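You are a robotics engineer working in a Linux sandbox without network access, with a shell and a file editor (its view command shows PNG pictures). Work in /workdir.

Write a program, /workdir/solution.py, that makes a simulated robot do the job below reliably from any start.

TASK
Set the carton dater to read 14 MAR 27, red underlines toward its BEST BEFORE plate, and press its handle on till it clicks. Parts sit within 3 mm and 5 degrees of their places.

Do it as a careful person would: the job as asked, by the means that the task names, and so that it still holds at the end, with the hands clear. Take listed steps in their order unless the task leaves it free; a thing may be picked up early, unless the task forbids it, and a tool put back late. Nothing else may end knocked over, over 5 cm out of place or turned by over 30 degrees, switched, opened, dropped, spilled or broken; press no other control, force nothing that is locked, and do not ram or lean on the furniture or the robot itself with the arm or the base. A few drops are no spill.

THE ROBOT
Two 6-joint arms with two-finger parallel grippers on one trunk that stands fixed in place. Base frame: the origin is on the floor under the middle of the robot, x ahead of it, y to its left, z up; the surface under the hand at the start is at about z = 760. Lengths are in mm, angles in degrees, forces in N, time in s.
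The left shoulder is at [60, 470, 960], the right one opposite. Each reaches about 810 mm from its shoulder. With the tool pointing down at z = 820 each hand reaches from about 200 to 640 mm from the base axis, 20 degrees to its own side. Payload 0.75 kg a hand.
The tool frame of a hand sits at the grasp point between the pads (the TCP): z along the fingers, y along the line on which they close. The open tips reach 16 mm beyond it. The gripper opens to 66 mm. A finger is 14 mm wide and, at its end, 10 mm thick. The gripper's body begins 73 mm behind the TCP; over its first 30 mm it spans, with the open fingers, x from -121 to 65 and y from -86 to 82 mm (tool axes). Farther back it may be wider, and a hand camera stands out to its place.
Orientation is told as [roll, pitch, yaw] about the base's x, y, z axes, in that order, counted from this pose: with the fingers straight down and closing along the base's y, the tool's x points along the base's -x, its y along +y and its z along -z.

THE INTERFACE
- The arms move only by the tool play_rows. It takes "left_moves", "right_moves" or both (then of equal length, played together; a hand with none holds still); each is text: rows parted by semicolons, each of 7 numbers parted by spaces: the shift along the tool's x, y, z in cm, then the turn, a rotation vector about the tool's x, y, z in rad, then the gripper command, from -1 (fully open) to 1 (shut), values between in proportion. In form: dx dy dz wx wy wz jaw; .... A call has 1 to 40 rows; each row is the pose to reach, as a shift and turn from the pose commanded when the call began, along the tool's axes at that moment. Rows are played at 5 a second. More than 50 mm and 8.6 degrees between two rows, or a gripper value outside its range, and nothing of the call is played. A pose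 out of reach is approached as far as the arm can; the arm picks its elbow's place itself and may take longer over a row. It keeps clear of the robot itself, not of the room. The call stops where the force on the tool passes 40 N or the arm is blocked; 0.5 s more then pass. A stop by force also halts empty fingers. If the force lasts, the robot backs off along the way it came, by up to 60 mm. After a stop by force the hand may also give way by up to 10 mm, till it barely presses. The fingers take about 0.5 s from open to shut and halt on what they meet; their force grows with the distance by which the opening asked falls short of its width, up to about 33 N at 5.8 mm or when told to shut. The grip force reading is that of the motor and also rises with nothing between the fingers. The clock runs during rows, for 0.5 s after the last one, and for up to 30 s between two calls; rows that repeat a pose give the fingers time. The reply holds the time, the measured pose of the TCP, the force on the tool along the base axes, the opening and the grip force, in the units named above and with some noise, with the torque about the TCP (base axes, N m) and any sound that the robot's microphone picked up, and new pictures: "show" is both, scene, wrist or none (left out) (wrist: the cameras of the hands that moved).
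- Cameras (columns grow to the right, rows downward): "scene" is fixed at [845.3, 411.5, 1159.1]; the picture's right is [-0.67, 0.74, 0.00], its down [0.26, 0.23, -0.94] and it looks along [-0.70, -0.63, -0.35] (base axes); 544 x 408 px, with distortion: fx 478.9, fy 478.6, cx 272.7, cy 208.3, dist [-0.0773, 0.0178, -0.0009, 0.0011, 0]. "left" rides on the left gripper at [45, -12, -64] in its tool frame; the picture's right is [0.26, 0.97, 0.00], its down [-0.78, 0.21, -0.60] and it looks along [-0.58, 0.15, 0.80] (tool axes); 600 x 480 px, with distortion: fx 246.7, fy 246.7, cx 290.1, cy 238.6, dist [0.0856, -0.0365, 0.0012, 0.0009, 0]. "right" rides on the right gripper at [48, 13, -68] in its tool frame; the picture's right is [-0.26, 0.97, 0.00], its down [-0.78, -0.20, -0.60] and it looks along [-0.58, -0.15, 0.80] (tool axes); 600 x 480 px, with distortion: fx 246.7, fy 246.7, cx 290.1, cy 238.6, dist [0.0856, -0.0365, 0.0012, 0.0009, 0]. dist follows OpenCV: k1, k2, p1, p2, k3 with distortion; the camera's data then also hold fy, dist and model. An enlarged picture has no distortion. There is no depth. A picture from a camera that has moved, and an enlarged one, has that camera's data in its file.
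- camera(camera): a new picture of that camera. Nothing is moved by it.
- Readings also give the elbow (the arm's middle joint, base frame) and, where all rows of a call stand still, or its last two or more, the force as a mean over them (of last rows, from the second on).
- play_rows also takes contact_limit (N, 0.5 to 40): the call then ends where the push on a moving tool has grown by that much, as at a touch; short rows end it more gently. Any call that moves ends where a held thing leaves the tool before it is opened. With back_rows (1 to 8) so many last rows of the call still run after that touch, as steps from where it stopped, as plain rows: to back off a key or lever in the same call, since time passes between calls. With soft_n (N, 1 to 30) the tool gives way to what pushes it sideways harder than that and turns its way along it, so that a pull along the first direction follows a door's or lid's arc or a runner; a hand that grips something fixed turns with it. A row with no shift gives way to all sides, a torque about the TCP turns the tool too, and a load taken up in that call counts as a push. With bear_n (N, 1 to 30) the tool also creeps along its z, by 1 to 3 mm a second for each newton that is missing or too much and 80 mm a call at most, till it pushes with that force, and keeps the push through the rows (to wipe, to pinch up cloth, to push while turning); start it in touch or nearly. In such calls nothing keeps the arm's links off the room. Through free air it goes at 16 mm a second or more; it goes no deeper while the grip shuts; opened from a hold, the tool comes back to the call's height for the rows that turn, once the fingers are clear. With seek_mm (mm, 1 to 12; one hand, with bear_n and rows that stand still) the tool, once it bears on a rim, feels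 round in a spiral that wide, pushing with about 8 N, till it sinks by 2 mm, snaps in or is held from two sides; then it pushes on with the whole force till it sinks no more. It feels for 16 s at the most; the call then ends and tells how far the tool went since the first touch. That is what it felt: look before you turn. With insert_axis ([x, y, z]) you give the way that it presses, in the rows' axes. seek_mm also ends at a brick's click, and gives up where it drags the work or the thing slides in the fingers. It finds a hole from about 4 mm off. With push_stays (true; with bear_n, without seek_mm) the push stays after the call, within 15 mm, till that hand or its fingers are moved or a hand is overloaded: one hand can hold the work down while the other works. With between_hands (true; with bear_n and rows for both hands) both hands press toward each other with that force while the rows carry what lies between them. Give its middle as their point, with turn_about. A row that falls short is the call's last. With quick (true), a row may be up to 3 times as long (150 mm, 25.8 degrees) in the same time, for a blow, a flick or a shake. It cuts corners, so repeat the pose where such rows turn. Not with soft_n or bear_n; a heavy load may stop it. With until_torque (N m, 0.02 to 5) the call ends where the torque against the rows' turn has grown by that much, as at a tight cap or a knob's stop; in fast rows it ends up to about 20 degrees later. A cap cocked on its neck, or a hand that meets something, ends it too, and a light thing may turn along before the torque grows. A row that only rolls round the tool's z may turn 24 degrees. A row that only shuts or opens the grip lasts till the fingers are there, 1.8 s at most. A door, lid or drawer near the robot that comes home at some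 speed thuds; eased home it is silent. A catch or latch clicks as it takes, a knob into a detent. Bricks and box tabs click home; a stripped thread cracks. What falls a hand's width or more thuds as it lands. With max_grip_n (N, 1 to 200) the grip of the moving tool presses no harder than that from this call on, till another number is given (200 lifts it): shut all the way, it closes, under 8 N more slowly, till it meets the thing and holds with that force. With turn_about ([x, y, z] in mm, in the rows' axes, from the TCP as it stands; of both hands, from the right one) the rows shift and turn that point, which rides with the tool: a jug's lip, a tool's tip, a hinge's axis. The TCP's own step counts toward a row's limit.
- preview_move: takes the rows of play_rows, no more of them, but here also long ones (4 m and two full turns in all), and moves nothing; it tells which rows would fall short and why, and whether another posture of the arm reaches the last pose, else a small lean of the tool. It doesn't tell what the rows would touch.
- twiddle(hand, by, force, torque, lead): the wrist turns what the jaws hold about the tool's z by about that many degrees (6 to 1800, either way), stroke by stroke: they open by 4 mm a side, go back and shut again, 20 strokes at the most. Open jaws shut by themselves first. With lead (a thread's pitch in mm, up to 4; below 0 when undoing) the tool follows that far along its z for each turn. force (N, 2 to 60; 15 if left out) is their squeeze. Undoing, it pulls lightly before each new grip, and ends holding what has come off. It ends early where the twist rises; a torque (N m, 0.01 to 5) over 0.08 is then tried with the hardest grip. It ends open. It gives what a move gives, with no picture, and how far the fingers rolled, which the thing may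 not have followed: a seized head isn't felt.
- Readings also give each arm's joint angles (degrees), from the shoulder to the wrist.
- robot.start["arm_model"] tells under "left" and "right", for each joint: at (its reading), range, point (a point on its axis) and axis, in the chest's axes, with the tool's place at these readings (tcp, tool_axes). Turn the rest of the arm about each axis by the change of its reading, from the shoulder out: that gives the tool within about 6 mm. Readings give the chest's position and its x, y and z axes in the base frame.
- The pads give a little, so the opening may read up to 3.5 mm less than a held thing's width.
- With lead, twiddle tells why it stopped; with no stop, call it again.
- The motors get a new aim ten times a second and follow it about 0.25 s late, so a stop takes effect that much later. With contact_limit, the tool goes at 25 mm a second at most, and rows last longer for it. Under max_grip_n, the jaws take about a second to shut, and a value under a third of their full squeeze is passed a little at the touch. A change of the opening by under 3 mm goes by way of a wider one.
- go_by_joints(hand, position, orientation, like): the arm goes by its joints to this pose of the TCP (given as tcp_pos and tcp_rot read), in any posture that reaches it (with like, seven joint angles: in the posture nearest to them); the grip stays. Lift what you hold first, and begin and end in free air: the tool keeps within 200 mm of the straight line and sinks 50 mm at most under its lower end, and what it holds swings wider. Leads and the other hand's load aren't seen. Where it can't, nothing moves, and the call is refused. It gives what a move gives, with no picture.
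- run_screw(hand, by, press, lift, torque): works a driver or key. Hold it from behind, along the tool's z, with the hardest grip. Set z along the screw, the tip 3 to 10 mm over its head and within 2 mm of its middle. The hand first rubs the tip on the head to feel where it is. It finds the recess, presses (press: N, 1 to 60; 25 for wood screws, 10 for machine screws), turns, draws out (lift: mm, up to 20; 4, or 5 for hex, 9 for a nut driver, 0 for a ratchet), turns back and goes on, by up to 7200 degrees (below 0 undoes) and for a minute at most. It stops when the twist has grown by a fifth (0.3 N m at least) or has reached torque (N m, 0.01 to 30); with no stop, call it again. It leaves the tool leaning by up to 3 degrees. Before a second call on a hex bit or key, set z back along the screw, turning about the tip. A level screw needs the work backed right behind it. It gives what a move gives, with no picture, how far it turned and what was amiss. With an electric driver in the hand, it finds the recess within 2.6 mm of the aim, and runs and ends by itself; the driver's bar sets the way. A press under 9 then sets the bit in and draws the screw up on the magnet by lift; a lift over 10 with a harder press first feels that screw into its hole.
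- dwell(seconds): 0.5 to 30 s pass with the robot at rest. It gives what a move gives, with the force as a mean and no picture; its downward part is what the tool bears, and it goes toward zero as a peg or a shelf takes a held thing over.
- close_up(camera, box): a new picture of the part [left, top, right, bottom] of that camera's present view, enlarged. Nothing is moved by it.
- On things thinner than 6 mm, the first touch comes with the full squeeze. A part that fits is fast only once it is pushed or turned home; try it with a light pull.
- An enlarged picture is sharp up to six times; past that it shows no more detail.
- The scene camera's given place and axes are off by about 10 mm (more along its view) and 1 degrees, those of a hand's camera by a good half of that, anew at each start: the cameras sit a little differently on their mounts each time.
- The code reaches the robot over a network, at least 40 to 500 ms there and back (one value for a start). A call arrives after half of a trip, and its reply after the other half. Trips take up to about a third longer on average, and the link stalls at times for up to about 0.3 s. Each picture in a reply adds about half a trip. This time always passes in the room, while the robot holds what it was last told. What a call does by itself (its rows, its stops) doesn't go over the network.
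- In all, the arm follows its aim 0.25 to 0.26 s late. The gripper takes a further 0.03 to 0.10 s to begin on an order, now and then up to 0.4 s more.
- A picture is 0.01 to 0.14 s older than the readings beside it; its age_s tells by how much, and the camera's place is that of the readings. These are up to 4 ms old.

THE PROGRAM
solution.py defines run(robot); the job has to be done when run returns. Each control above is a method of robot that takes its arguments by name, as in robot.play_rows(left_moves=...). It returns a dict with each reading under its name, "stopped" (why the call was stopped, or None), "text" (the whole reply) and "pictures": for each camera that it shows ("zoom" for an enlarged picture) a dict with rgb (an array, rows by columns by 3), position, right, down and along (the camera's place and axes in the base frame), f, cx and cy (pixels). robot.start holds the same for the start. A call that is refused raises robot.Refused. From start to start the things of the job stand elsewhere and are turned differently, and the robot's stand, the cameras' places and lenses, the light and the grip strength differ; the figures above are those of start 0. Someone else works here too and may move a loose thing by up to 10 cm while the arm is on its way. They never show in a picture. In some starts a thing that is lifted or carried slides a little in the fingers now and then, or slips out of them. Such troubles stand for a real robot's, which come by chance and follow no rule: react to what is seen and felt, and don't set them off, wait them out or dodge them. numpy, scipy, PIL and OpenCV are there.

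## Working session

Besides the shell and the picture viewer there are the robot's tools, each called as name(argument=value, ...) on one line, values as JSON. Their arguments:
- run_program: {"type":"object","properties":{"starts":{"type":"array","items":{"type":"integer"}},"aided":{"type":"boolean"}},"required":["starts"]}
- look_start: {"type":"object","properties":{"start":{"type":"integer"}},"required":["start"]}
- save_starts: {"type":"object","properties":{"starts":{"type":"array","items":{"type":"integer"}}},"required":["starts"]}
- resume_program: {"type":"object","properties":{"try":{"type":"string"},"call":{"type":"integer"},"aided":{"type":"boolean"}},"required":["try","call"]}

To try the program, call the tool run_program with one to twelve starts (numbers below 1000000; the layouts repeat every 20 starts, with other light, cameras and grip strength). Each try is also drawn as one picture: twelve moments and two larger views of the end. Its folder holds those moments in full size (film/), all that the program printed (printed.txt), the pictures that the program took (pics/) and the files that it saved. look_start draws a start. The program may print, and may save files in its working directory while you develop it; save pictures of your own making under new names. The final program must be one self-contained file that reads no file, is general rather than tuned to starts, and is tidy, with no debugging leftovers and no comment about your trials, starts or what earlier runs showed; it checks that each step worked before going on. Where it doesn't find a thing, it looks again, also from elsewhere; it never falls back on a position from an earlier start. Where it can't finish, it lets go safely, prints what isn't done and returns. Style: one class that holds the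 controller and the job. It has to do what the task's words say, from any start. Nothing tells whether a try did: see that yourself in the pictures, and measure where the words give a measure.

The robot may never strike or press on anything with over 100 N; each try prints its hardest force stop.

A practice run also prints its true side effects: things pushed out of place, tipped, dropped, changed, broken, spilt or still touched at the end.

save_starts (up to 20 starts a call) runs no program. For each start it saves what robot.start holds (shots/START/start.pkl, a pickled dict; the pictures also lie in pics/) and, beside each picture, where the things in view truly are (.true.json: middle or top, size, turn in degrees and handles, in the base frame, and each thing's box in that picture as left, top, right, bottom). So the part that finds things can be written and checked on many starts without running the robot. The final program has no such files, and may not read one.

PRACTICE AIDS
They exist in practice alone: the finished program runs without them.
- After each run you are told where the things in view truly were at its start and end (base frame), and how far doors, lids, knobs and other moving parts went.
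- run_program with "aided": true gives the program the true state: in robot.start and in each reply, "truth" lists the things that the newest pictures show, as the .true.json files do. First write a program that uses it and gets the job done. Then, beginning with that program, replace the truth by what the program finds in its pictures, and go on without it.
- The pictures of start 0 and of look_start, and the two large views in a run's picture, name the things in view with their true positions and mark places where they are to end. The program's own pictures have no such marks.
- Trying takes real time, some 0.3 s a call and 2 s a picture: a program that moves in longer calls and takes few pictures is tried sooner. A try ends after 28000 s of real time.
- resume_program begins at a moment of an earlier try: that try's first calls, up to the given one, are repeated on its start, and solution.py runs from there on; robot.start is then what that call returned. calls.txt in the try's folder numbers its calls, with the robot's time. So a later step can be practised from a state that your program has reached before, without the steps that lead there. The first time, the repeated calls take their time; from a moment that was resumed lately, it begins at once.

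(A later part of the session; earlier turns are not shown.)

```bash
cd /workdir; cat src/d_ctrl.py
```

```text
# --------------------------------------------------------------------------------------- job

OPENING = 38.0
CLEAR_HEIGHT = TABLE + 85  # whatever travels stays above this
FINEST = np.array([0.05, 0, 0, 0.12, 0.12, 0.35])  # smaller turns of the joints are not tried
SHOULDER_ONLY = np.arange(6) == 1
RELAY = 10.0  # the cost of putting a part down and taking it again
STILL = (8, 8, 4, 0.3, 0.3, 8)  # spread of the pose of a part that stands level
IN_HAND = np.array([(4, 0.7, 4), (0.7, 8, 0.7)])  # the pads leave a part free to slide and to pivot only
RING = np.array([flat(0, 0, 0, yaw)[:3, 0] for yaw in range(0, 360, 45)])
NEARBY = offsets((7, 1), (7, 1), (9, 4.5), (6, 3))
CLOSE_BY = offsets((3, 0.6), (3, 0.6), (2, 2), (1.5, 1.5))
SLID = offsets((9, 1), z=(9, 1), turn=(24, 3), axis=(0, 1, 0))


def grasp(depth, yaw, tilt, shift=0):
    """The fingertips in a part's frame; shift and tilt go toward the camera's side of the hand."""
    return flat(0, 0, -depth, yaw) @ DOWN @ pose((shift, 0, 0), (0, -tilt, 0))


def grips(name):
    """The ways of holding a part, each with what speaks against it."""
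    if name == "handle":
        return [(grasp(14, yaw, tilt, 10), 0) for yaw in (0, 180) for tilt in (0, 15, 30, -15)]
    return [(grasp(depth, yaw, tilt), (depth < 10) + 4 * (yaw % 180 > 0))
            for depth in (10, 7) for yaw in (0, 90, 180, 270) for tilt in (0, 15, 30, -15)]


def breadth(name, grip):
    """How wide a part is between the fingers."""
    held = SHAPES[name].boxes[0]
    return abs(grip[:3, 1]) @ (held.high - held.low)


def hand_points(width):
    """Points on the fingers and on the gripper's body, in the frame of the tips."""
    fingers = [(x, side * (width / 2 + out * (1.5 + 0.4 * up)), -up)
               for up in (0, 4, 9, 16, 26, 38, 52) for side in (-1, 1) for out in (0, 1)
               for x in (-5 - 0.32 * up, 0, 5 + 0.22 * up)]
    body = [(x, y, z) for x in np.linspace(-125, 64, 8) for y in np.linspace(-86, 82, 7) for z in (-89, -119)]
    return np.array(fingers + body)


def gap(points, form, where):
    """How near the points come to a part."""
    points = apply(inv(where), points)
    return min(size(np.maximum(np.maximum(part.low - points, points - part.high), 0)).min()
               for part in form.boxes)


def corners(name):
    return np.array([corner for part in SHAPES[name].boxes
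                     for corner in itertools.product(*zip(part.low, part.high))])


class Dater:
    """Controls both arms and does the job. A step that goes wrong raises RuntimeError."""

    def __init__(self, robot):
        self.robot = robot
        self.reply = robot.start
        self.things = {}  # the poses of the loose parts that are known
        self.traces = {}  # where the parts that are lost were last
        self.fitted = []
        self.clicked = False
        self.sightings = []
        self.taken_spots = []
        self.brink = None  # the table is known to reach this near to the robot
        self.arms = [self.new_arm(hand) for hand in HANDS]

    def new_arm(self, hand):
        picture = self.reply["pictures"][hand]
        given = inv(read_pose(self.reply, hand)) @ self.camera_pose(picture)
        camera = pose((47.5, -12.6 * SIDE[hand], -68))
        camera[:3, :3] = given[:3, :3]
        return SimpleNamespace(
            hand=hand, command=None, width=66.0, trail=np.array([FRICTION, FRICTION]), offsets=np.zeros(6),
            given=given, camera=inv(TIPS) @ camera, mount=np.zeros(3), balance=np.ones(3),
            lens=(picture["f"], np.array([picture["cx"], picture["cy"]])), holds=None, hold=None,
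            nearness=0.0, catches=0)

    def call(self, control, **arguments):
        """Uses one of the robot's controls, and listens for the handle's catch."""
        try:
            reply = getattr(self.robot, control)(**arguments)
        except self.robot.Refused as refusal:
            raise RuntimeError(f"{control} was refused: {refusal}") from None
        self.clicked |= any(sound in str(reply.get("heard")) for sound in ("snap", "click"))
        return reply

    # ------------------------------------------------------------------------------ moving

    def joints(self, arm):
        return backward(arm.hand, read_pose(self.reply, arm.hand))

    def tips_at(self, arm, joints):
        return forward(arm.hand, joints + arm.offsets) @ TIPS

    def tips(self, arm):
        return self.tips_at(arm, self.joints(arm))

    def solve(self, arm, tips):
        return backward(arm.hand, tips @ inv(TIPS)) - arm.offsets

    def strain(self, arm, tips):
        """How awkward a pose is for an arm: 0 if it is easy, 100 or more if it is out of reach."""
        _, shoulder, elbow, roll, pitch, spin = self.solve(arm, tips)
        beyond = elbow < 31 or elbow > 160 or shoulder > 66 or abs(roll) > 85 or not 12 < pitch < 120
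        return (100 * (beyond or abs(spin) > 168) + (max(0, 62 - elbow) / 10) ** 2
                + (max(0, abs(spin) - 145) / 20) ** 2 + (max(0, 35 - pitch) / 15) ** 2)

    def aim(self, arm, joints, ways=np.zeros(6)):
        """The command that brings the soft joints here when they come by these ways (-1, 0 or 1)."""
        spread = size((forward(arm.hand, joints)[:3, 3] - SHOULDER[arm.hand])[:2])
        sag = np.array([0, -spread / 310, -0.35, 0, 0, 0])
        falling, rising = arm.trail
        return joints + sag + np.where(ways > 0, rising, np.where(ways < 0, -falling, (rising - falling) / 2))

    def anchor(self, arm, joints):
        """Goes by joints, which makes the commanded pose known again."""
        command = self.aim(arm, joints)
        tool = forward(arm.hand, command)
        angles = Rotation.from_matrix((tool @ DOWN)[:3, :3]).as_euler("xyz", degrees=True)
        self.reply = self.call("go_by_joints", hand=arm.hand, position=tool[:3, 3].tolist(),
                               orientation=angles.tolist(), like=list(self.reply[arm.hand + "_joint angles"]))
        arm.command = command

    def play(self, arm, commands):
        """Plays joint commands as rows, with further rows where a step would be too long."""
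        rows, last = [], arm.command
        for command in commands:
            step = twist(inv(forward(arm.hand, last)) @ forward(arm.hand, command))
            count = 1 + int(max(size(step[:3]) / 46, size(step[3:]) / 8.2))
            rows += [last + (command - last) * (index + 1) / count for index in range(count)]
            last = command
        jaw = 1 - arm.width / 33
        while rows:
            count = 1
            while count < min(40, len(rows)) and abs(rows[count] - arm.command).sum() < 170:
                count += 1
            origin = inv(forward(arm.hand, arm.command))
            steps = [twist(origin @ forward(arm.hand, row)) for row in rows[:count]]
            text = "; ".join(" ".join(f"{value:.5f}" for value in (*step[:3] / 10, *np.radians(step[3:]), jaw))
                             for step in steps)
            self.reply = self.call("play_rows", **{arm.hand + "_moves": text}, show="none")
            arm.command, rows = rows[count - 1], rows[count:]
            if self.reply["stopped"]:
                arm.command = self.joints(arm)
                raise RuntimeError(f"the {arm.hand} arm was {self.reply['stopped']}")

    def learn(self, arm, aimed, ways):
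        """Learns the friction from how far the joints have stayed short in free air."""
        short = (aimed - self.joints(arm)) * ways
        arm.trail += 0.6 * np.clip(short, -FRICTION, FRICTION) * [ways < 0, ways > 0]
        arm.trail = np.clip(arm.trail, -0.2 * FRICTION, 3 * FRICTION)

    def follow(self, arm, path, free=True):
        """Leads the joints along a path against their friction."""
        steps = np.diff([self.joints(arm)] + path, axis=0)
        steps[-1] = steps[-3:].sum(0)
        ways = np.sign(steps) * (abs(steps) > 0.01)
        commands = [self.aim(arm, joints, way) for joints, way in zip(path, ways)]
        self.play(arm, commands + commands[-1:] * 2 + [self.aim(arm, path[-1])])
        if free:
            self.learn(arm, path[-1], ways[-1])

    def nudge(self, arm, turn, free=True):
        """Turns some joints a little, and leaves the others to their friction."""
        aimed, ways = self.joints(arm) + turn, np.sign(turn)
        push, rest = (np.where(ways, self.aim(arm, aimed, way), arm.command) for way in (ways, 0 * ways))
        self.play(arm, [push] * 3 + [rest])
        if free:
            self.learn(arm, aimed, ways)

    def line(self, arm, start, goal, step):
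        """Joint angles along a straight line of the fingertips, setting off and arriving gently."""
        first, last = self.solve(arm, start), self.solve(arm, goal)
        count = 1 + int(1.5 * max(size(goal[:3, 3] - start[:3, 3]) / step, size(twist(inv(start) @ goal)[3:]) / 7.5,
                                  abs(last - first).max() / 7.5))
        path = []
        for share in np.linspace(0, 1, count + 1)[1:]:
            share = share**2 * (3 - 2 * share)
            between = self.tips_at(arm, first + share * (last - first))
            between[:3, 3] = start[:3, 3] + share * (goal[:3, 3] - start[:3, 3])
            path.append(self.solve(arm, between))
        return path

    def move(self, arm, goal, step=12.0, free=True):
        self.follow(arm, self.line(arm, self.tips(arm), goal, step), free)

    def lowest(self, arm, tips):
        """The height of the lowest point of a hand and of what it holds."""
        points = hand_points(arm.width)
        if arm.holds:
            points = np.r_[points, apply(arm.hold, corners(arm.holds))]
        return apply(tips, points)[:, 2].min()

    def travel(self, arm, goal):
        """Goes up, across and down to the goal, once the other arm has made room."""
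        other = self.arms[arm is self.arms[0]]
        if self.tips(other)[1, 3] * SIDE[other.hand] < 330:
            self.park(other)
        self.cross(arm, goal)

    def cross(self, arm, goal):
        start = self.tips(arm)
        stops = [start, goal]
        if size(goal[:2, 3] - start[:2, 3]) > 12 or size(twist(inv(start) @ goal)[3:]) > 10:
            stops[1:1] = [raised(end, max(0, CLEAR_HEIGHT - self.lowest(arm, end))) for end in stops]
        path = [joints for begin, end in zip(stops, stops[1:]) if size(twist(inv(begin) @ end)) > 1e-3
                for joints in self.line(arm, begin, end, 20.0 if size(end[:2, 3] - begin[:2, 3]) < 12 else 40.0)]
        if path:
            self.follow(arm, path)
        if size(self.tips(arm)[:3, 3] - goal[:3, 3]) > 20:
            self.anchor(arm, self.solve(arm, raised(self.tips(arm), 15)))
            raise RuntimeError(f"the {arm.hand} arm did not get where it should")

    def resting(self, arm):
        return flat(340, 380 * SIDE[arm.hand], 960) @ DOWN

    def park(self, arm):
        self.cross(arm, self.resting(arm))

    def miss(self, arm, joints, goal, point):
        """How far a point that rides with the tips is from its goal: x, y, z and yaw."""
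        tips = self.tips_at(arm, joints)
        return np.r_[apply(goal, point) - apply(tips, point), twist(goal @ inv(tips))[5]]

    def correction(self, arm, goal, point):
        """The turns of the joints that take that miss away; the elbow is too coarse for this."""
        joints, trials = self.joints(arm), np.diag((1, 1, 0, 0.4, 1, 1))
        miss = self.miss(arm, joints, goal, point)
        slopes = np.array([miss - self.miss(arm, joints + trial, goal, point) for trial in trials]).T
        turn = np.linalg.lstsq(slopes, miss, rcond=None)[0] @ trials
        return turn * (abs(turn) > FINEST)

    def line_up(self, arm, goal, point=(0, 0, 0)):
        """Brings the hand to where the shoulder alone would lower it onto the goal."""
        for _ in range(8):
            turn = self.correction(arm, goal, point) * ~SHOULDER_ONLY
            if not turn.any():
                return
            self.nudge(arm, turn)

    def lower(self, arm, goal, entry, point=(0, 0, 0), overshoot=0.0):
        """Lowers the hand, most exactly at the height of entry, till it is at the goal or is held up.

        Tells how far above the goal it stays.
        """
        def step(to):
            return self.correction(arm, raised(goal, max(to, -overshoot)), point) * SHOULDER_ONLY

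        def height():
            return -self.miss(arm, self.joints(arm), goal, point)[2]

        self.line_up(arm, raised(goal, entry), point)
        self.nudge(arm, step(entry - 5), free=False)
        stalls = 0
        while height() > 1.5 - overshoot / 2 and stalls < 3:
            last = height()
            sideways = self.correction(arm, raised(goal, last), point) * ~SHOULDER_ONLY
            self.nudge(arm, step(last - 4.5 - 1.5 * stalls) + sideways, free=False)
            stalls = stalls + 1 if last - height() < 0.7 else 0
        return height()

    def set_jaws(self, arm, width):
        if width != arm.width:
            arm.width = width
            self.play(arm, [arm.command] * 3)

    # ----------------------------------------------------------------------------- looking

    def camera_pose(self, picture):
        matrix = pose(picture["position"])
        matrix[:3, :3] = Rotation.from_matrix(np.c_[picture["right"], picture["down"], picture["along"]]).as_matrix()
        return matrix

    def eye(self, arm, tips):
        return tips @ pose(turn=arm.mount) @ arm.camera

    def photograph(self, arm, points=None):
        """Takes the whole picture, or an enlarged one of these points."""
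        low, extent = np.zeros(2), np.array([600.0, 480.0])
        if points is not None:
            focal, centre = arm.lens
            seen = apply(inv(self.eye(arm, self.tips(arm))), points)
            spots = np.clip(seen[:, :2] / np.maximum(seen[:, 2:], 1) * focal * 1.03 + centre, 0, extent)
            part = extent * np.clip((np.ptp(spots, axis=0) / extent).max(), 0.18, 1)
            low, extent = np.clip((spots.min(0) + spots.max(0) - part) / 2, 0, extent - part), part
        reply = self.call("close_up", camera=arm.hand, box=[int(value) for value in (*low, *(low + extent))])
        return reply["pictures"]["zoom"]

    def view_of(self, arm, picture):
        joints = backward(arm.hand, self.camera_pose(picture) @ inv(arm.given))
        tips = self.tips_at(arm, joints)
        view = SimpleNamespace(image=(picture["rgb"] * arm.balance).astype(np.float32), focal=picture["f"],
                               centre=np.array([picture["cx"], picture["cy"]]), pose=self.eye(arm, tips),
                               tips=tips, joints=joints)
        view.mask = finger_mask(view, tips, self.reply[arm.hand + "_grip_width"])
        return view

    def look(self, arm, point, radius):
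        return self.view_of(arm, self.photograph(arm, point + radius * RING))

    def look_at(self, arm, points, where, margin):
        """An enlarged view of some points of a part, with a margin around them."""
        points = apply(where, points)
        return self.view_of(arm, self.photograph(arm, np.vstack([points + shift for shift in margin * RING])))

    def vantage(self, arm, point, distance, turn=0.0):
        """A pose from which the camera has a free view of a point, leaning as little as it may."""
        x, y = point[:2] - SHOULDER[arm.hand][:2]
        stand_off = flat(0, 0, 0, turn) @ DOWN @ pose(np.array([0.26, 0, -1]) * distance - arm.camera[:3, 3])
        choices = [flat(*point, np.degrees(np.arctan2(y, x))) @ pose(turn=(0, -tilt, 0)) @ stand_off
                   for tilt in range(0, 50, 7)]
        choices = [raised(tips, max(0, CLEAR_HEIGHT - self.lowest(arm, tips))) for tips in choices]
        costs = [self.strain(arm, tips) + 0.3 * index for index, tips in enumerate(choices)]
        return choices[np.argmin(costs)] if min(costs) < 50 else None

    def places(self, name):
        return [self.things["frame"] @ seat for seat in SEATS[name]]

    def form(self, name):
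        return frame_with(self.fitted) if name == "frame" else SHAPES[name]

    def known(self, but=None):
        """The shapes and poses of the parts that stand about."""
        return [(self.form(name), where) for name, where in self.things.items() if name != but]

    def others(self, name, arm, view):
        """The parts that may hide a part in this view."""
        held = [] if arm.holds in (None, name) else [(SHAPES[arm.holds], view.tips @ arm.hold)]
        return self.known(name) + held

    def track(self, arm, view, name, guess, grid, spread=STILL):
        """Measures a part that is within a grid of offsets from the guess."""
        form, others = self.form(name), self.others(name, arm, view)
        edges = visible_edges(form, guess, view, others)
        edges = edges[~blind(view, project(view, apply(guess, edges[:, :3])))] if len(edges) else edges
        starts = [guess, *best_offsets(view, guess, edges, grid, 0.7)[:7:3]] if len(edges) > 20 else [guess]
        fits = []
        for start in starts:
            fit = SimpleNamespace(pose=start)
            for reaches in ((2, 1.2), (0.7, 0.4, 0.4)):
                fit = fit_edges(view, fit.pose, visible_edges(form, fit.pose, view, others), reaches, spread, guess)
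            fits.append(fit)
        return max(fits, key=lambda fit: fit.count)

    def lose(self, name):
        self.traces[name] = self.things.pop(name)[:3, 3]
        raise RuntimeError(f"part {name} is not where it was expected")

    def observe(self, arm, view, name, grid):
        """Measures a standing part anew, and forgets it if it is gone."""
        fit = self.track(arm, view, name, self.things[name], grid)
        if fit.score < 0.65 or (name in GLYPHS and read_top(view, fit.pose)[0].name != name):
            self.lose(name)
        self.things[name] = levelled(fit.pose)

    def check_hold(self, arm):
        """Measures how the held part sits between the fingers."""
        view = self.look_at(arm, corners(arm.holds), self.tips(arm) @ arm.hold, 8)
        spread = np.sqrt(IN_HAND**2 @ arm.hold[:3, :3] ** 2).ravel()
        fit = self.track(arm, view, arm.holds, view.tips @ arm.hold, inv(arm.hold) @ SLID @ arm.hold, spread)
        if fit.score < 0.55:
            raise RuntimeError(f"part {arm.holds} is not seen between the fingers")
        ray = apply(fit.pose, (0, 0, -SHAPES[arm.holds].height)) - view.pose[:3, 3]
        arm.hold = inv(view.tips) @ pose(ray / abs(ray[2]) * arm.nearness) @ fit.pose

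    def is_free(self, arm, view, points):
        """Whether the bare table shows at these points, as far as the hand lets them be seen."""
        for form, where in self.others(None, arm, view)[-1:]:
            for part in form.boxes:
                points = points[~behind(part, apply(inv(where), view.pose[:3, 3]), apply(inv(where), points), 3)]
        spots = project(view, points)
        colours = sample(view.image, spots[None])[0][~blind(view, spots)]
        table = np.median(view.image[view.mask == 0], axis=0).mean()
        return np.sum((np.ptp(colours, axis=1) > 0.25 * colours.max(1)) | (colours.max(1) < 0.35 * table)) < 8

    def scan(self, arm, view):
        """Notes every loose part that this view shows."""
        busy = self.fitted + [other.holds for other in self.arms]
        for name in ("frame", "case", "handle"):
            fit = None if name in busy else find_large(view, name, self.form(name), 0.5, self.others(name, arm, view))
            if fit is not None:
                self.things[name] = levelled(fit.pose)
        for block in find_blocks(view):
            if block.name not in busy:
                self.things[block.name] = levelled(self.track(arm, view, block.name, block.pose, NEARBY).pose)

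    def search(self, name):
        """Looks where a part was last, then ever farther from there and from changing sides."""
        trace = self.traces.get(name, np.array([380.0, 0.0, TABLE]))[:2]
        spots = [trace, trace] + sorted((np.array([x, y]) for x in (310, 430) for y in range(-480, 481, 120)),
                                        key=lambda spot: size(spot - trace))
        for spot, turn in zip(spots, itertools.cycle((0, 70, 0, -70))):
            point = np.r_[spot, TABLE + 25]
            for arm in sorted(self.arms, key=lambda arm: (arm.holds is not None, size(point - SHOULDER[arm.hand]))):
                tips = self.vantage(arm, point, 270, turn)
                if tips is not None:
                    self.travel(arm, tips)
                    self.set_jaws(arm, 0.0 if arm.holds else 66.0)
                    self.scan(arm, self.look(arm, point, 140))
                    break
            if name in self.things:
                return
        raise RuntimeError(f"part {name} was not found")

    # -------------------------------------------------------------------------- calibrating

    def calibrate(self):
        for arm in self.arms:
            self.anchor(arm, self.solve(arm, raised(self.resting(arm), 40)))
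        for arm in self.arms:
            pictures = []
            for x, y, z, yaw in ((330, 330, 1020, 0), (440, 240, 1000, -20), (330, 120, 1010, -20)):
                self.travel(arm, flat(x, y * SIDE[arm.hand], z, yaw * SIDE[arm.hand]) @ DOWN)
                pictures.append(self.photograph(arm))
            self.calibrate_camera(arm, pictures)
            for picture, name in itertools.product(pictures, ("frame", "case", "handle")):
                self.sight(arm, self.view_of(arm, picture), name)
        for name in ("frame", "case"):
            if name not in self.things:
                self.search(name)
        for arm in self.arms[::-1]:
            near, far = sorted(("frame", "case"), key=lambda name: size(self.things[name][:3, 3] - SHOULDER[arm.hand]))
            for name, distance, turn in ((far, 270, 0), (near, 280, 0), (near, 200, 125), (near, 250, 65),
                                         (near, 200, 0), (near, 250, -65), (near, 200, -125)):
                tips = self.vantage(arm, self.things[name][:3, 3], distance, turn)
                if tips is not None:
                    self.travel(arm, tips)
                    if not self.sight(arm, self.look(arm, self.things[name][:3, 3], 115), name):
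                        self.sight(arm, self.view_of(arm, self.photograph(arm)), name)
        self.brink = min(apply(where, corners(name))[:, 0].min() for name, where in self.things.items())
        self.traces = dict.fromkeys(DATE, self.things["case"][:3, 3])
        if "handle" in self.things:
            self.traces["handle"] = self.things.pop("handle")[:3, 3]

    def calibrate_camera(self, arm, pictures):
        """Takes the colour balance from the table and the camera's place from the fingers."""
        colours = np.vstack([picture["rgb"][:200:4, ::4].reshape(-1, 3) for picture in pictures]).astype(float)
        white = np.median(colours[colours.sum(1) >= np.median(colours.sum(1))], axis=0)
        arm.balance = white.mean() / white
        view = self.view_of(arm, pictures[0])
        brightest = np.max([picture["rgb"] for picture in pictures], axis=0)
        view.image, view.mask, view.pose = 16 * np.sqrt(brightest.astype(np.float32)), 0 * view.mask, arm.camera
        edges = finger_edges(self.reply[arm.hand + "_grip_width"])
        fits = [fit_edges(view, start, edges, (2.5, 1.5, 0.8, 0.6), (9, 9, 9, 0.3, 0.3, 0.3))
                for start in best_offsets(view, np.eye(4), edges, offsets((21, 1.5), (21, 1.5), (24, 2)), 0.9)[:8]]
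        arm.camera = pose(-max(fits, key=lambda fit: fit.count).pose[:3, 3]) @ arm.camera

    def sight(self, arm, view, name):
        """Looks for a large part; the frame and the case serve as landmarks for the calibration."""
        fit = find_large(view, name, SHAPES[name], 6.0)
        if fit is not None and name == "handle":
            self.things[name] = levelled(fit.pose)
        elif fit is not None:
            earlier = [sighting.mark for sighting in self.sightings if sighting.mark.name == name]
            new = SimpleNamespace(name=name, pose=fit.pose)
            sighting = SimpleNamespace(arm=arm, joints=view.joints, seen=inv(view.pose) @ fit.pose, mark=[new, *earlier][-1])
            self.sightings.append(sighting)
            self.adjust()
            if size(self.disagreement(sighting)[:3]) > 12:  # someone has moved it
                sighting.mark = new
                self.adjust()
        return fit is not None

    def disagreement(self, sighting):
        seen = self.eye(sighting.arm, self.tips_at(sighting.arm, sighting.joints)) @ sighting.seen
        error = inv(sighting.mark.pose) @ seen
        return twist(error @ flat(0, 0, 0, 180 * (sighting.mark.name == "case" and error[0, 0] < 0)))

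    def adjust(self):
        """Fits the joints' offsets and the cameras' turns so that all sightings agree and lie level."""
        marks = list({id(sighting.mark): sighting.mark for sighting in self.sightings}.values())

        def misses(values):
            for arm, own in zip(self.arms, values[:18].reshape(2, 9)):
                arm.offsets, arm.mount = own[:6], own[6:]
            for mark, (x, y, yaw) in zip(marks, values[18:].reshape(-1, 3)):
                self.things[mark.name] = mark.pose = flat(x, y, TABLE + SHAPES[mark.name].height, yaw)
            errors = [self.disagreement(sighting) / (1, 1, 1.5, 0.6, 0.5, 0.3) * 220 / size(sighting.seen[:3, 3])
                      for sighting in self.sightings]
            return np.r_[np.ravel(errors), values[:18] / np.tile((2, 2, 2, 5, 5, 5, 0.8, 0.8, 0.8), 2)]

        values = np.concatenate([np.r_[arm.offsets, arm.mount] for arm in self.arms]
                                + [np.r_[mark.pose[:2, 3], heading(mark.pose)] for mark in marks])
        for loss in ("soft_l1", "cauchy"):
            values = least_squares(misses, values, loss=loss, f_scale=2.0, x_scale="jac", max_nfev=20).x
        misses(values)
```

```bash
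cd /workdir; cat src/e_job.py
```

```text
    # ---------------------------------------------------------------------------- planning

    def cost(self, arm, name, where, grip):
        """How bad it is to take or leave a part here with this grip: 100 or more if it will not do."""
        tips = where @ grip
        cost = (lean(tips @ DOWN) / 18) ** 2
        if cost > 10:
            return 200.0
        cost += max(self.strain(arm, tips), self.strain(arm, raised(tips, 50)))
        if cost < 100:
            points = apply(tips, np.r_[hand_points(breadth(name, grip)), hand_points(OPENING)])
            room = min([points[:, 2].min() - TABLE] + [gap(points, *other) for other in self.known(name)])
            cost += 100 * (room < 0.5) + max(0, 3.5 - room) ** 2
        return cost

    def fitting_cost(self, arm, name, grip):
        return min(self.cost(arm, name, place, grip) for place in self.places(name))

    def ways(self, name):
        """Every way of holding a part, with the cost of getting it from there into its place."""
        ways = [SimpleNamespace(arm=arm, grip=grip, drawback=drawback, cost=self.fitting_cost(arm, name, grip))
                for arm in self.arms for grip, drawback in grips(name)]
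        limit = min(way.cost + way.drawback for way in ways) + RELAY
        if limit > 100:
            raise RuntimeError(f"neither hand reaches the place of part {name}")
        for way in ways:
            way.direct = way.cost < limit
            way.cost = min(way.cost, limit) + way.drawback
        return ways, limit

    def best_way(self, name, where, ways):
        """The cheapest way of taking a part that stands here, and its whole cost."""
        best, least = None, 100.0
        for way in sorted(ways, key=lambda way: way.cost):
            if way.cost < least:
                cost = way.cost + self.cost(way.arm, name, where, way.grip)
                best, least = (way, cost) if cost < least else (best, least)
        return best, least

    def choose_spot(self, arm):
        """A free place on the table from which the held part can be taken on to the frame."""
        name = arm.holds
        ways = [way for way in self.ways(name)[0] if way.direct]

        def crowding(points):
            room = min([gap(points, *other) for other in self.known()]
                       + [size(points[:, :2] - spot).min() - 20 for spot in self.taken_spots])
            return 100 * (room < 20 or points[:, 0].min() < self.brink - 5) + (max(0, 55 - room) / 12) ** 2

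        spots = [flat(x, y, TABLE + SHAPES[name].height)
                 for x in np.arange(self.brink + 15, 460, 20) for y in range(-240, 241, 20)]
        spots.sort(key=lambda spot: crowding(spot[None, :3, 3] - (0, 0, 20))
                   + sum(max(0, size(spot[:3, 3] - SHOULDER[hand]) - 500) / 25 for hand in HANDS))
        best, least = None, 100.0
        for where in (spot @ flat(0, 0, 0, yaw) for spot in spots[:14] for yaw in range(0, 360, 30)):
            cost = crowding(apply(where, corners(name))) + self.cost(arm, name, where, inv(arm.hold))
            if cost < least:
                cost += self.best_way(name, where, ways)[1]
                best, least = (where, cost) if cost < least else (best, least)
        if best is None:
            raise RuntimeError(f"there is no free place for part {name}")
        return best

    def order(self):
        """The blocks in an order that leaves the camera a free view of each pocket."""
        way = min(self.ways("MAR")[0], key=lambda way: way.cost)
        return DATE if way.grip[0, 0] > 0 else DATE[::-1]

    # ---------------------------------------------------------------------------- handling

    def grips_part(self, arm):
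        return abs(self.reply[arm.hand + "_grip_width"] + 1 - breadth(arm.holds, inv(arm.hold))) < 3

    def take(self, arm, name, grip):
        self.set_jaws(arm, OPENING)
        for height, grid, margin in ((45, NEARBY, 14), (17, NEARBY, 8)):
            self.travel(arm, raised(self.things[name] @ grip, height))
            self.observe(arm, self.look_at(arm, corners(name), self.things[name], margin), name, grid)
        goal = self.things[name] @ grip
        if self.lower(arm, goal, 8) > 4:
            raise RuntimeError(f"the fingers did not get down beside part {name}")
        self.line_up(arm, goal)
        arm.holds, arm.hold = name, inv(self.tips(arm)) @ self.things.pop(name)
        arm.nearness, arm.catches = 0.0, 0
        self.set_jaws(arm, 0.0)
        if not self.grips_part(arm):
            raise RuntimeError(f"the fingers did not close on part {name}")
        self.move(arm, raised(self.tips(arm), 30), step=8.0, free=False)
        self.check_hold(arm)

    def seat(self, arm, where, entry):
        """Lowers the held part to a pose, most exactly at the height of entry; tells how high it stays."""
        foot = apply(arm.hold, (0, 0, -SHAPES[arm.holds].height))
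        return self.lower(arm, where @ inv(arm.hold), entry, foot, 3.5)

    def release(self, arm):
        """Opens the fingers, lifts the hand off, and notes where the part should now stand."""
        name, arm.holds = arm.holds, None
        self.things[name] = levelled(self.tips(arm) @ arm.hold)
        self.set_jaws(arm, OPENING)
        self.move(arm, raised(self.tips(arm), 32))

    def put_down(self, arm):
        name, where = arm.holds, self.choose_spot(arm)
        self.travel(arm, raised(where, CLEAR_HEIGHT - TABLE) @ inv(arm.hold))
        self.check_hold(arm)
        ground = apply(where, offsets((84 if name == "handle" else 33, 3), (33, 3))[:, :3, 3]) * (1, 1, 0) + (0, 0, TABLE)
        if not self.is_free(arm, self.view_of(arm, self.photograph(arm, ground)), ground):
            self.taken_spots.append(where[:2, 3])
            raise RuntimeError("the place on the table is taken")
        self.move(arm, raised(where, 10) @ inv(arm.hold), step=20.0)
        if self.seat(arm, raised(where, -1.5), 1.5) > 6:
            self.taken_spots.append(where[:2, 3])
            raise RuntimeError(f"part {name} did not come down on the table")
        self.release(arm)

    def aside(self, arm, name, tips):
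        """The shift of the hand by which its camera sees the frame's plate past the handle."""
        across = self.things["frame"][:3, 1]
        offset = (self.eye(arm, tips) - tips)[:3, 3] @ across
        return pose(across * (name == "handle") * max(0, 14 + 1.5 * offset))

    def look_at_place(self, arm, name):
        """An enlarged view of a part's place and of the frame around it."""
        reach = 66 if name == "handle" else 42
        around = [(x, y, z) for x in (-reach, reach) for y in (-30, 18) for z in (0, HEAD)]
        return self.look_at(arm, around, self.things["frame"] @ pose((SEATS[name][0][0, 3], 0, 0)), 0)

    def insert(self, arm):
        name = arm.holds
        entry = PEG if name == "handle" else SHANK
        index = np.argmin([self.cost(arm, name, place, inv(arm.hold))
                           + size(self.aside(arm, name, place @ inv(arm.hold))[:3, 3]) / 10 for place in self.places(name)])

        def above(height):
            return raised(self.places(name)[index], entry + height) @ inv(arm.hold)

        shift = self.aside(arm, name, above(0))
        self.travel(arm, shift @ above(26))
        self.check_hold(arm)
        self.observe(arm, self.look_at_place(arm, name), "frame", NEARBY)
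        self.travel(arm, shift @ above(7))
        self.observe(arm, self.look_at_place(arm, name), "frame", CLOSE_BY)
        if size(shift[:3, 3]) > 2:
            self.move(arm, above(7))
        self.check_hold(arm)
        self.clicked = False
        trial = pose(RING[3 * arm.catches % 8] * 1.2 * (arm.catches > 1))
        short = self.seat(arm, trial @ self.places(name)[index], entry - 0.5)
        if short > entry - 4:
            arm.catches += 1
            arm.nearness = min(2.0, arm.nearness + max(0, short - entry - 0.4))
            raise RuntimeError(f"part {name} caught on the rim")
        if name == "handle":
            self.press(arm, above(-entry))
        self.release(arm)
        if size(shift[:3, 3]) > 2:
            self.move(arm, shift @ self.tips(arm))
        self.inspect(arm, name)

    def press(self, arm, goal):
        """Pushes down ever harder till the handle clicks."""
        for depth in (8, 14, 20, 26, 32):
            if not self.clicked:
                self.move(arm, raised(goal, -depth), step=5.0, free=False)
        self.move(arm, self.tips(arm), free=False)
        if not self.clicked:
            raise RuntimeError("the handle did not click")

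    def inspect(self, arm, name):
        """Checks that a part sits in its place, and if so counts it as fitted."""
        view = self.look_at(arm, corners(name), self.things[name], 8)
        fit = self.track(arm, view, name, self.things[name], NEARBY, (8, 8, 8, 2, 2, 8))
        if fit.score < 0.65:
            self.lose(name)
        self.things[name] = fit.pose
        self.observe(arm, self.look_at_place(arm, name), "frame", NEARBY)
        error = min((twist(inv(place) @ fit.pose) for place in self.places(name)), key=size)
        print("   error", error)
        if size(error[:3]) > 2.2 or size(error[3:]) > 4:
            raise RuntimeError(f"part {name} does not sit in its place")
        del self.things[name]
        self.fitted.append(name)

    def recover(self):
        """After a mishap: lets go of what is not properly held, and lifts the hands clear."""
        for arm in self.arms:
            if arm.holds and not self.grips_part(arm):
                self.traces[arm.holds], arm.holds = self.tips(arm)[:3, 3], None
                self.set_jaws(arm, OPENING)
            rise = CLEAR_HEIGHT - self.lowest(arm, self.tips(arm))
            if rise > 5:
                self.move(arm, raised(self.tips(arm), rise), free=False)

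    def advance(self, name):
        """Takes the next step toward getting a part into its place."""
        holder = next((arm for arm in self.arms if arm.holds == name), None)
        if "frame" not in self.things:
            self.search("frame")
        elif holder and self.fitting_cost(holder, name, inv(holder.hold)) < self.ways(name)[1] + 3:
            self.insert(holder)
        elif holder:
            self.put_down(holder)
        elif name not in self.things:
            self.search(name)
        else:
            way = self.best_way(name, self.things[name], self.ways(name)[0])[0]
            if way is None:
                raise RuntimeError(f"part {name} cannot be taken where it is")
            self.take(way.arm, name, way.grip)

    def persist(self, step, done):
        """Repeats a step till it is done, and gives up after too many mishaps."""
        mishaps = 0
        while not done():
            try:
                step()
            except RuntimeError as mishap:
                print(f"Trouble: {mishap}")
                mishaps += 1
                if mishaps > 9:
                    raise
                with contextlib.suppress(RuntimeError):
                    self.recover()

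    def withdraw(self):
        """Puts down whatever is still held, and takes both hands away."""
        for arm in self.arms:
            for _ in range(4):
                with contextlib.suppress(RuntimeError):
                    self.recover()
                    if arm.holds:
                        self.put_down(arm)
                    self.park(arm)
                    break

    def run(self):
        try:
            self.calibrate()
            for name in ("handle", "MAR"):
                self.search(name)
            for name in self.order() + ("handle",):
                self.persist(lambda: self.advance(name), lambda: name in self.fitted)
            print("The dater reads 14 MAR 27 and its handle is on.")
        except RuntimeError as failure:
            missing = [name for name in DATE + ("handle",) if name not in self.fitted]
            print(f"Not done: {', '.join(missing)} not fitted, because {failure}.")
        self.withdraw()


def run(robot):
    Dater(robot).run()
```

```bash
cd /workdir; cat src/a_geo.py src/b_shapes.py
```

```text
"""Sets the carton dater to 14 MAR 27 and presses its handle on.

Each hand's camera and joint readings are first calibrated on the type case and the frame. Every
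part is then measured from close by, fitting its edges in an enlarged picture, before it is taken
and before it is put in. A part that the hand at the frame cannot reach is passed over by way of a
free place on the table. Lengths are in mm, angles in degrees, poses are 4 x 4 matrices.
"""
import contextlib
import itertools
from types import SimpleNamespace

import cv2
import numpy as np
from scipy.optimize import least_squares
from scipy.spatial.transform import Rotation

# ---------------------------------------------------------------------------------- geometry


def pose(shift=(0, 0, 0), turn=(0, 0, 0)):
    """The pose with this position and rotation vector."""
    matrix = np.eye(4)
    matrix[:3, :3] = cv2.Rodrigues(np.radians(np.array(turn, float)))[0]
    matrix[:3, 3] = shift
    return matrix


def flat(x, y, z, yaw=0.0):
    return pose((x, y, z), (0, 0, yaw))


def inv(matrix):
    result = np.eye(4)
    result[:3, :3] = matrix[:3, :3].T
    result[:3, 3] = -matrix[:3, :3].T @ matrix[:3, 3]
    return result


def apply(matrix, points):
    return np.asarray(points, float) @ matrix[:3, :3].T + matrix[:3, 3]


def twist(matrix):
    """Position and rotation vector of a pose, as six numbers."""
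    return np.r_[matrix[:3, 3], Rotation.from_matrix(matrix[:3, :3]).as_rotvec(degrees=True)]


def raised(matrix, height):
    return pose((0, 0, height)) @ matrix


def heading(matrix):
    return np.degrees(np.arctan2(matrix[1, 0], matrix[0, 0]))


def lean(matrix):
    """The angle between a pose's z axis and the vertical."""
    return np.degrees(np.arccos(np.clip(matrix[2, 2], -1, 1)))


def levelled(matrix):
    return flat(*matrix[:3, 3], heading(matrix))


def size(vector):
    return np.linalg.norm(vector, axis=-1)


def unit(vector):
    return vector / (size(vector)[..., None] + 1e-12)


def offsets(x=(0, 1), y=(0, 1), z=(0, 1), turn=(0, 1), axis=(0, 0, 1)):
    """A grid of poses; shifts and the turn about the axis are given as (reach either way, step)."""
    axes = [np.arange(-reach, reach + step / 2, step) for reach, step in (x, y, z, turn)]
    grid = np.array(list(itertools.product(*axes)))
    poses = np.tile(np.eye(4), (len(grid), 1, 1))
    poses[:, :3, :3] = Rotation.from_rotvec(grid[:, 3:] * axis, degrees=True).as_matrix()
    poses[:, :3, 3] = grid[:, :3]
    return poses


# -------------------------------------------------------------------------------------- arms

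HANDS = ("left", "right")
SIDE = {"left": 1, "right": -1}
SHOULDER = {hand: np.array([60.0, 470.0 * SIDE[hand], 960.0]) for hand in HANDS}
UPPER_ARM, ELBOW_SET, FOREARM, WRIST = 305.85, 11.227, 300.0, 199.75
DOWN = pose(turn=(0, 180, 0))
TIPS = pose((3.7, 0, 16))  # the middle between the fingertips, in the tool's frame
FRICTION = np.array([0.17, 1.2, 0.4, 0.18, 0.25, 0.2])  # degrees by which a joint trails


def forward(hand, joints):
    """The tool's pose at these joint angles."""
    waist, shoulder, elbow, roll, pitch, spin = joints
    return (pose(SHOULDER[hand], (0, 0, waist)) @ pose(turn=(0, shoulder + ELBOW_SET, 0))
            @ pose((0, 0, UPPER_ARM), (0, elbow - ELBOW_SET, 0)) @ pose((0, 0, FOREARM), (0, 0, roll))
            @ pose(turn=(0, pitch, 0)) @ pose((0, 0, WRIST), (0, 0, spin)))


def backward(hand, tool):
    """The joint angles for this pose of the tool; beyond reach the arm is straight."""
    wrist = tool[:3, 3] - WRIST * tool[:3, 2] - SHOULDER[hand]
    span = size(wrist)
    inner = np.arccos(np.clip((UPPER_ARM**2 + span**2 - FOREARM**2) / (2 * UPPER_ARM * span), -1, 1))
    bend = np.arccos(np.clip((span**2 - UPPER_ARM**2 - FOREARM**2) / (2 * UPPER_ARM * FOREARM), -1, 1))
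    waist = np.degrees(np.arctan2(wrist[1], wrist[0]))
    shoulder = np.degrees(np.arctan2(size(wrist[:2]), wrist[2]) - inner) - ELBOW_SET
    elbow = np.degrees(bend) + ELBOW_SET
    rest = inv(flat(0, 0, 0, waist) @ pose(turn=(0, shoulder + elbow, 0))) @ tool
    wrist_angles = np.arctan2([rest[1, 2], size(rest[:2, 2]), rest[2, 1]],
                              [rest[0, 2], rest[2, 2], -rest[2, 0]])
    return np.r_[waist, shoulder, elbow, np.degrees(wrist_angles)]


def read_pose(reply, hand):
    tool = pose(reply[hand + "_tcp_pos"])
    tool[:3, :3] = Rotation.from_euler("xyz", reply[hand + "_tcp_rot"], degrees=True).as_matrix()
    return tool @ DOWN


# ------------------------------------------------------------------------------------- parts
# A part's origin is the middle of its top. Its edges are rows of twelve numbers: a point, the
# edge's direction, the way out across it, and a mix of colours that grows along that way (zeros
# where the background is unknown).

TABLE = 760.0
DATE = ("1", "4", "MAR", "2", "7")
POCKETS = [np.array([x, 6.0, 0.0]) for x in (-44, -22, 0, 22, 44)]
HEAD, SHANK, PEG = 14.5, 16.5, 10.0
BRIGHTER, LESS_RED, ANY = (0.33, 0.34, 0.33), (-0.4, 0.7, 0.3), (0, 0, 0)
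GLYPHS = {  # outlines in tenths of a mm; holes run the other way round
    "1": "-12,100 -52,73 -52,49 -12,73 -12,-39 -53,-39 -53,-62 59,-62 59,-39 21,-39 21,100",
    "2": "-34,95 -50,80 -58,56 -26,54 -23,65 -8,77 3,77 17,70 20,50 8,31 -31,-3 -50,-23 -60,-40 -60,-62 "
         "56,-62 56,-37 -22,-37 -14,-25 32,13 45,29 54,57 48,82 33,95 14,102 -12,101",
    "3": "-6,102 -27,98 -43,89 -54,75 -60,57 -28,55 -23,68 -8,77 5,77 16,70 21,58 19,46 4,34 -19,33 -19,8 "
         "5,8 18,2 24,-8 22,-27 11,-36 -5,-38 -22,-31 -29,-15 -62,-18 -56,-37 -42,-53 -22,-62 5,-64 "
         "36,-56 55,-34 56,-6 46,10 19,22 35,27 52,48 53,64 48,81 36,93 18,100",
    "4": "11,70 11,-6 -38,-6 | 42,100 6,100 -64,-6 -64,-29 11,-29 11,-62 42,-62 42,-29 65,-29 65,-6 42,-6",
    "7": "55,100 -58,100 -58,74 25,74 -5,30 -21,-2 -31,-34 -34,-62 0,-62 3,-32 12,-1 26,29 55,75",
    "9": "-6,77 6,76 15,70 23,49 18,28 -1,18 -18,23 -26,43 -22,66 | -7,102 -35,94 -50,80 -58,57 -58,32 "
         "-46,9 -22,-5 6,-2 24,11 20,-21 12,-34 0,-39 -16,-36 -26,-23 -56,-27 -49,-45 -22,-63 0,-64 "
         "27,-56 46,-35 56,0 57,35 50,69 41,85 19,99",
    "MAR": "3,32 11,9 -5,9 | 46,31 66,31 70,27 70,21 65,17 46,17 | -29,39 -42,39 -54,1 -66,39 -80,39 "
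           "-80,-11 -71,-11 -71,26 -58,-11 -51,-11 -38,26 -38,-11 -29,-11 | -3,39 -21,-11 -11,-11 -7,2 "
           "13,2 18,-11 28,-11 9,39 | 36,39 36,-11 46,-11 46,9 59,9 71,-11 82,-11 69,10 76,14 80,21 "
           "80,29 77,35 67,39",
    "MAY": "9,32 17,9 1,9 | -25,40 -39,40 -52,1 -65,40 -79,40 -79,-13 -70,-13 -70,26 -56,-13 -48,-13 "
           "-34,26 -34,-13 -25,-13 | 16,40 3,40 -17,-13 -6,-13 -1,1 20,1 25,-13 35,-13 | 83,40 72,40 "
           "58,17 45,40 34,40 53,9 53,-13 63,-13 63,9",
}
LETTERS = {
    "B": "0,0 49,0 63,5 71,13 73,22 68,37 56,44 64,50 68,61 66,72 59,80 45,84 0,84 | 17,52 17,71 41,71 48,68 "
         "51,61 49,55 44,52 | 17,14 17,37 45,37 52,34 55,26 53,18 46,14",
    "E": "0,0 67,0 67,14 17,14 17,35 61,35 61,49 17,49 17,71 64,71 64,84 0,84",
    "F": "0,0 17,0 17,30 60,30 60,44 17,44 17,71 61,71 61,84 0,84",
    "O": "42,-2 64,4 78,17 84,42 78,67 64,80 42,86 20,80 6,67 0,42 6,17 20,4 | 42,12 27,17 19,28 17,42 19,57 "
         "27,68 42,73 56,68 64,57 66,42 64,28 56,17",
    "R": "0,0 17,0 17,32 37,32 56,0 75,0 54,35 67,44 71,59 66,76 47,84 0,84 | 17,46 17,71 45,71 54,64 54,53 46,46",
    "T": "26,0 44,0 44,71 70,71 70,84 0,84 0,71 26,71",
}
LETTERING = zip("BETBEFORE", (-42.06, -33.39, -18.02, -6.68, 1.97, 9.97, 17.0, 26.68, 35.35))


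def rectangle(left, right, front, back):
    return np.array([(left, front), (right, front), (right, back), (left, back)], float)


def outlines(text):
    return [np.array([corner.split(",") for corner in outline.split()], float) * 0.1003 for outline in text.split("|")]


def edge(start, end, out, colours, step):
    start, end = np.array(start, float), np.array(end, float)
    count = max(1, int(size(end - start) / step))
    along = (np.arange(count)[:, None] + 1) / (count + 1)
    return np.c_[start + along * (end - start), np.tile(np.r_[unit(end - start), out, colours], (count, 1))]


def outline_edges(corners, colours, step, height=0.0):
    """The edges of a flat figure whose corners run anticlockwise."""
    corners = np.c_[corners, np.full(len(corners), height)]
    return np.vstack([edge(a, b, unit(np.cross(b - a, (0, 0, 1))), colours, step)
                      for a, b in zip(corners, np.roll(corners, -1, axis=0))])


def box(low, high, radius=0.0, colours=None):
    """A box with rounded edges; its outline is fitted only if colours are given."""
    return SimpleNamespace(low=np.array(low, float), high=np.array(high, float), radius=radius,
                           colours=colours)


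def shape(marks, boxes, step, details=()):
    marks = np.vstack([np.zeros((0, 12)), *marks])
    return SimpleNamespace(marks=marks, fine_marks=np.vstack([marks, *details]), boxes=boxes, step=step,
                           height=-min(part.low[2] for part in boxes))


UNDERLINE = rectangle(-7.22, 7.22, -10.31, -8.75)
BLOCK_BOXES = [box((-10.1, -13.12, -13.8), (10.1, 13.12, 0), 1.4, ANY),
               box((-8.2, -10.15, -29.4), (8.2, 10.15, -10), 1.5, ANY),
               box((-7, -9, -HEAD - SHANK), (7, 9, -29))]
SHAPES = {name: shape([outline_edges(UNDERLINE, LESS_RED, 0.6)]
                      + [outline_edges(corners, BRIGHTER, 0.6) for corners in outlines(GLYPHS[name])],
                      BLOCK_BOXES, 1.0) for name in GLYPHS}
SHAPES["frame"] = shape(
    [outline_edges(rectangle(-50, 50, -28, -13.05), LESS_RED, 1.5, 0.2)]
    + [outline_edges(rectangle(-8.77, 8.77, -10.8, 10.8) + pocket[:2], BRIGHTER, 1.5) for pocket in POCKETS],
    [box((-80, -30, -18), (80, 30, 0)), box((-72, 2, 0), (-64, 10, PEG)), box((64, 2, 0), (72, 10, PEG))], 1.5,
    [outline_edges(corners + (x, -24.75), -np.array(LESS_RED), 1.3, 0.2)
     for letter, x in LETTERING for corners in outlines(LETTERS[letter])])
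SHAPES["case"] = shape([], [box((-88, -58, -14), (88, 58, 0), 0.5, BRIGHTER)], 3.0)
SHAPES["handle"] = shape([], [
    box((-60, -9.85, -19.2), (60, 9.85, 0), 4.5, (-1, 1, 0)),
    box((-53.7, -4.8, -47), (-44.4, 4.8, -19), 0.5, BRIGHTER), box((44.4, -4.8, -47), (53.7, 4.8, -19), 0.5, BRIGHTER),
    box((-78, -14, -52.1), (78, 14, -46.8), 0.3, (1, -0.5, 0)),
    box((-78, -18, -67.1), (-58.2, 18, -52.5), 0.5, BRIGHTER), box((58.2, -18, -67.1), (78, 18, -52.5), 0.5, BRIGHTER),
], 1.5)
SEATS = {name: [pose(pocket + (0, 0, HEAD))] for name, pocket in zip(DATE, POCKETS)}  # places in the frame
SEATS["handle"] = [flat(0, 6, SHAPES["handle"].height, yaw) for yaw in (0, 180)]


def frame_with(names):
    """The shape of the frame with these blocks in it."""
    frame, head = SimpleNamespace(**vars(SHAPES["frame"])), BLOCK_BOXES[0]
    for seat in (SEATS[name][0][:3, 3] for name in names if name in DATE):
        frame.boxes = frame.boxes + [box(head.low + seat, head.high + seat)]
        frame.marks = np.r_[frame.marks, outline_edges(UNDERLINE + seat[:2], LESS_RED, 2.5, HEAD)]
    return frame


def silhouette(part, eye, step):
    """The outline of a box as it is seen from the eye."""
    low, high = part.low + part.radius, part.high - part.radius
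    edges = [np.zeros((0, 12))]
    for axis in range(3):
        across = np.eye(3)[[(axis + 1) % 3, (axis + 2) % 3]]
        for signs in itertools.product((-1, 1), repeat=2):
            faces = across * np.array(signs)[:, None]
            start = np.where(faces.sum(0) > 0, high, low)
            facing = faces @ (eye - start) > part.radius
            if facing[0] != facing[1]:
                out = unit(np.cross(np.eye(3)[axis], eye - start))
                out *= np.sign(out @ faces.sum(0))
                start = start + part.radius * out
                edges.append(edge(start, start + (high - low) * np.eye(3)[axis], out, part.colours, step))
    return np.vstack(edges)


def behind(part, eye, points, margin):
    """Which points a box, grown by the margin, hides from the eye."""
    rays = points - eye + 1e-9
    near, far = (part.low - margin - eye) / rays, (part.high + margin - eye) / rays
    entry, leave = np.minimum(near, far).max(1), np.maximum(near, far).min(1)
    return (entry < leave) & (entry < 1) & (leave > 0)


def visible_edges(form, where, view, others=(), fine=True):
    """The edges of a part that neither it nor one of the others, (shape, pose), hides."""
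    eye = apply(inv(where), view.pose[:3, 3])
    groups = [(None, form.fine_marks if fine else form.marks)]
    groups += [(part, silhouette(part, eye, form.step)) for part in form.boxes if part.colours is not None]
    edges = np.vstack([rows[~np.any([behind(part, eye, rows[:, :3], -0.1 if owner is None else 0.3)
                                     & (part is not owner) for part in form.boxes], axis=0)]
                       for owner, rows in groups])
    for other, other_pose in others:
        for part in other.boxes:
            edges = edges[~behind(part, apply(inv(other_pose), view.pose[:3, 3]),
                                  apply(inv(other_pose) @ where, edges[:, :3]), 0.6)]
    return edges


def finger_lines(width, length):
    """For each finger, the four corners of its outline in the frame of the tips."""
    for side in (1, -1):
        far = np.array([-4.98, side * (width - 0.26) / 2, 0])
        near = far + (9.96, side * 1.46, 0)
        yield side, np.array([far + length * np.array([-0.32, side * 0.08, -1]), far, near,
                              near + length * np.array([0.22, side * 0.40, -1])])


def finger_edges(width):
    edges = []
    for side, (far_root, far, near, near_root) in finger_lines(width, 20):
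        edges += [edge(far, far + (9.96, 0, 0), (0, -side, 1), BRIGHTER, 0.8),
                  edge(far, far_root, (0, -side, 0), BRIGHTER, 1.4),
                  edge(near, near_root, (1, 0, 1), BRIGHTER, 1.4)]
    return np.vstack(edges)
```

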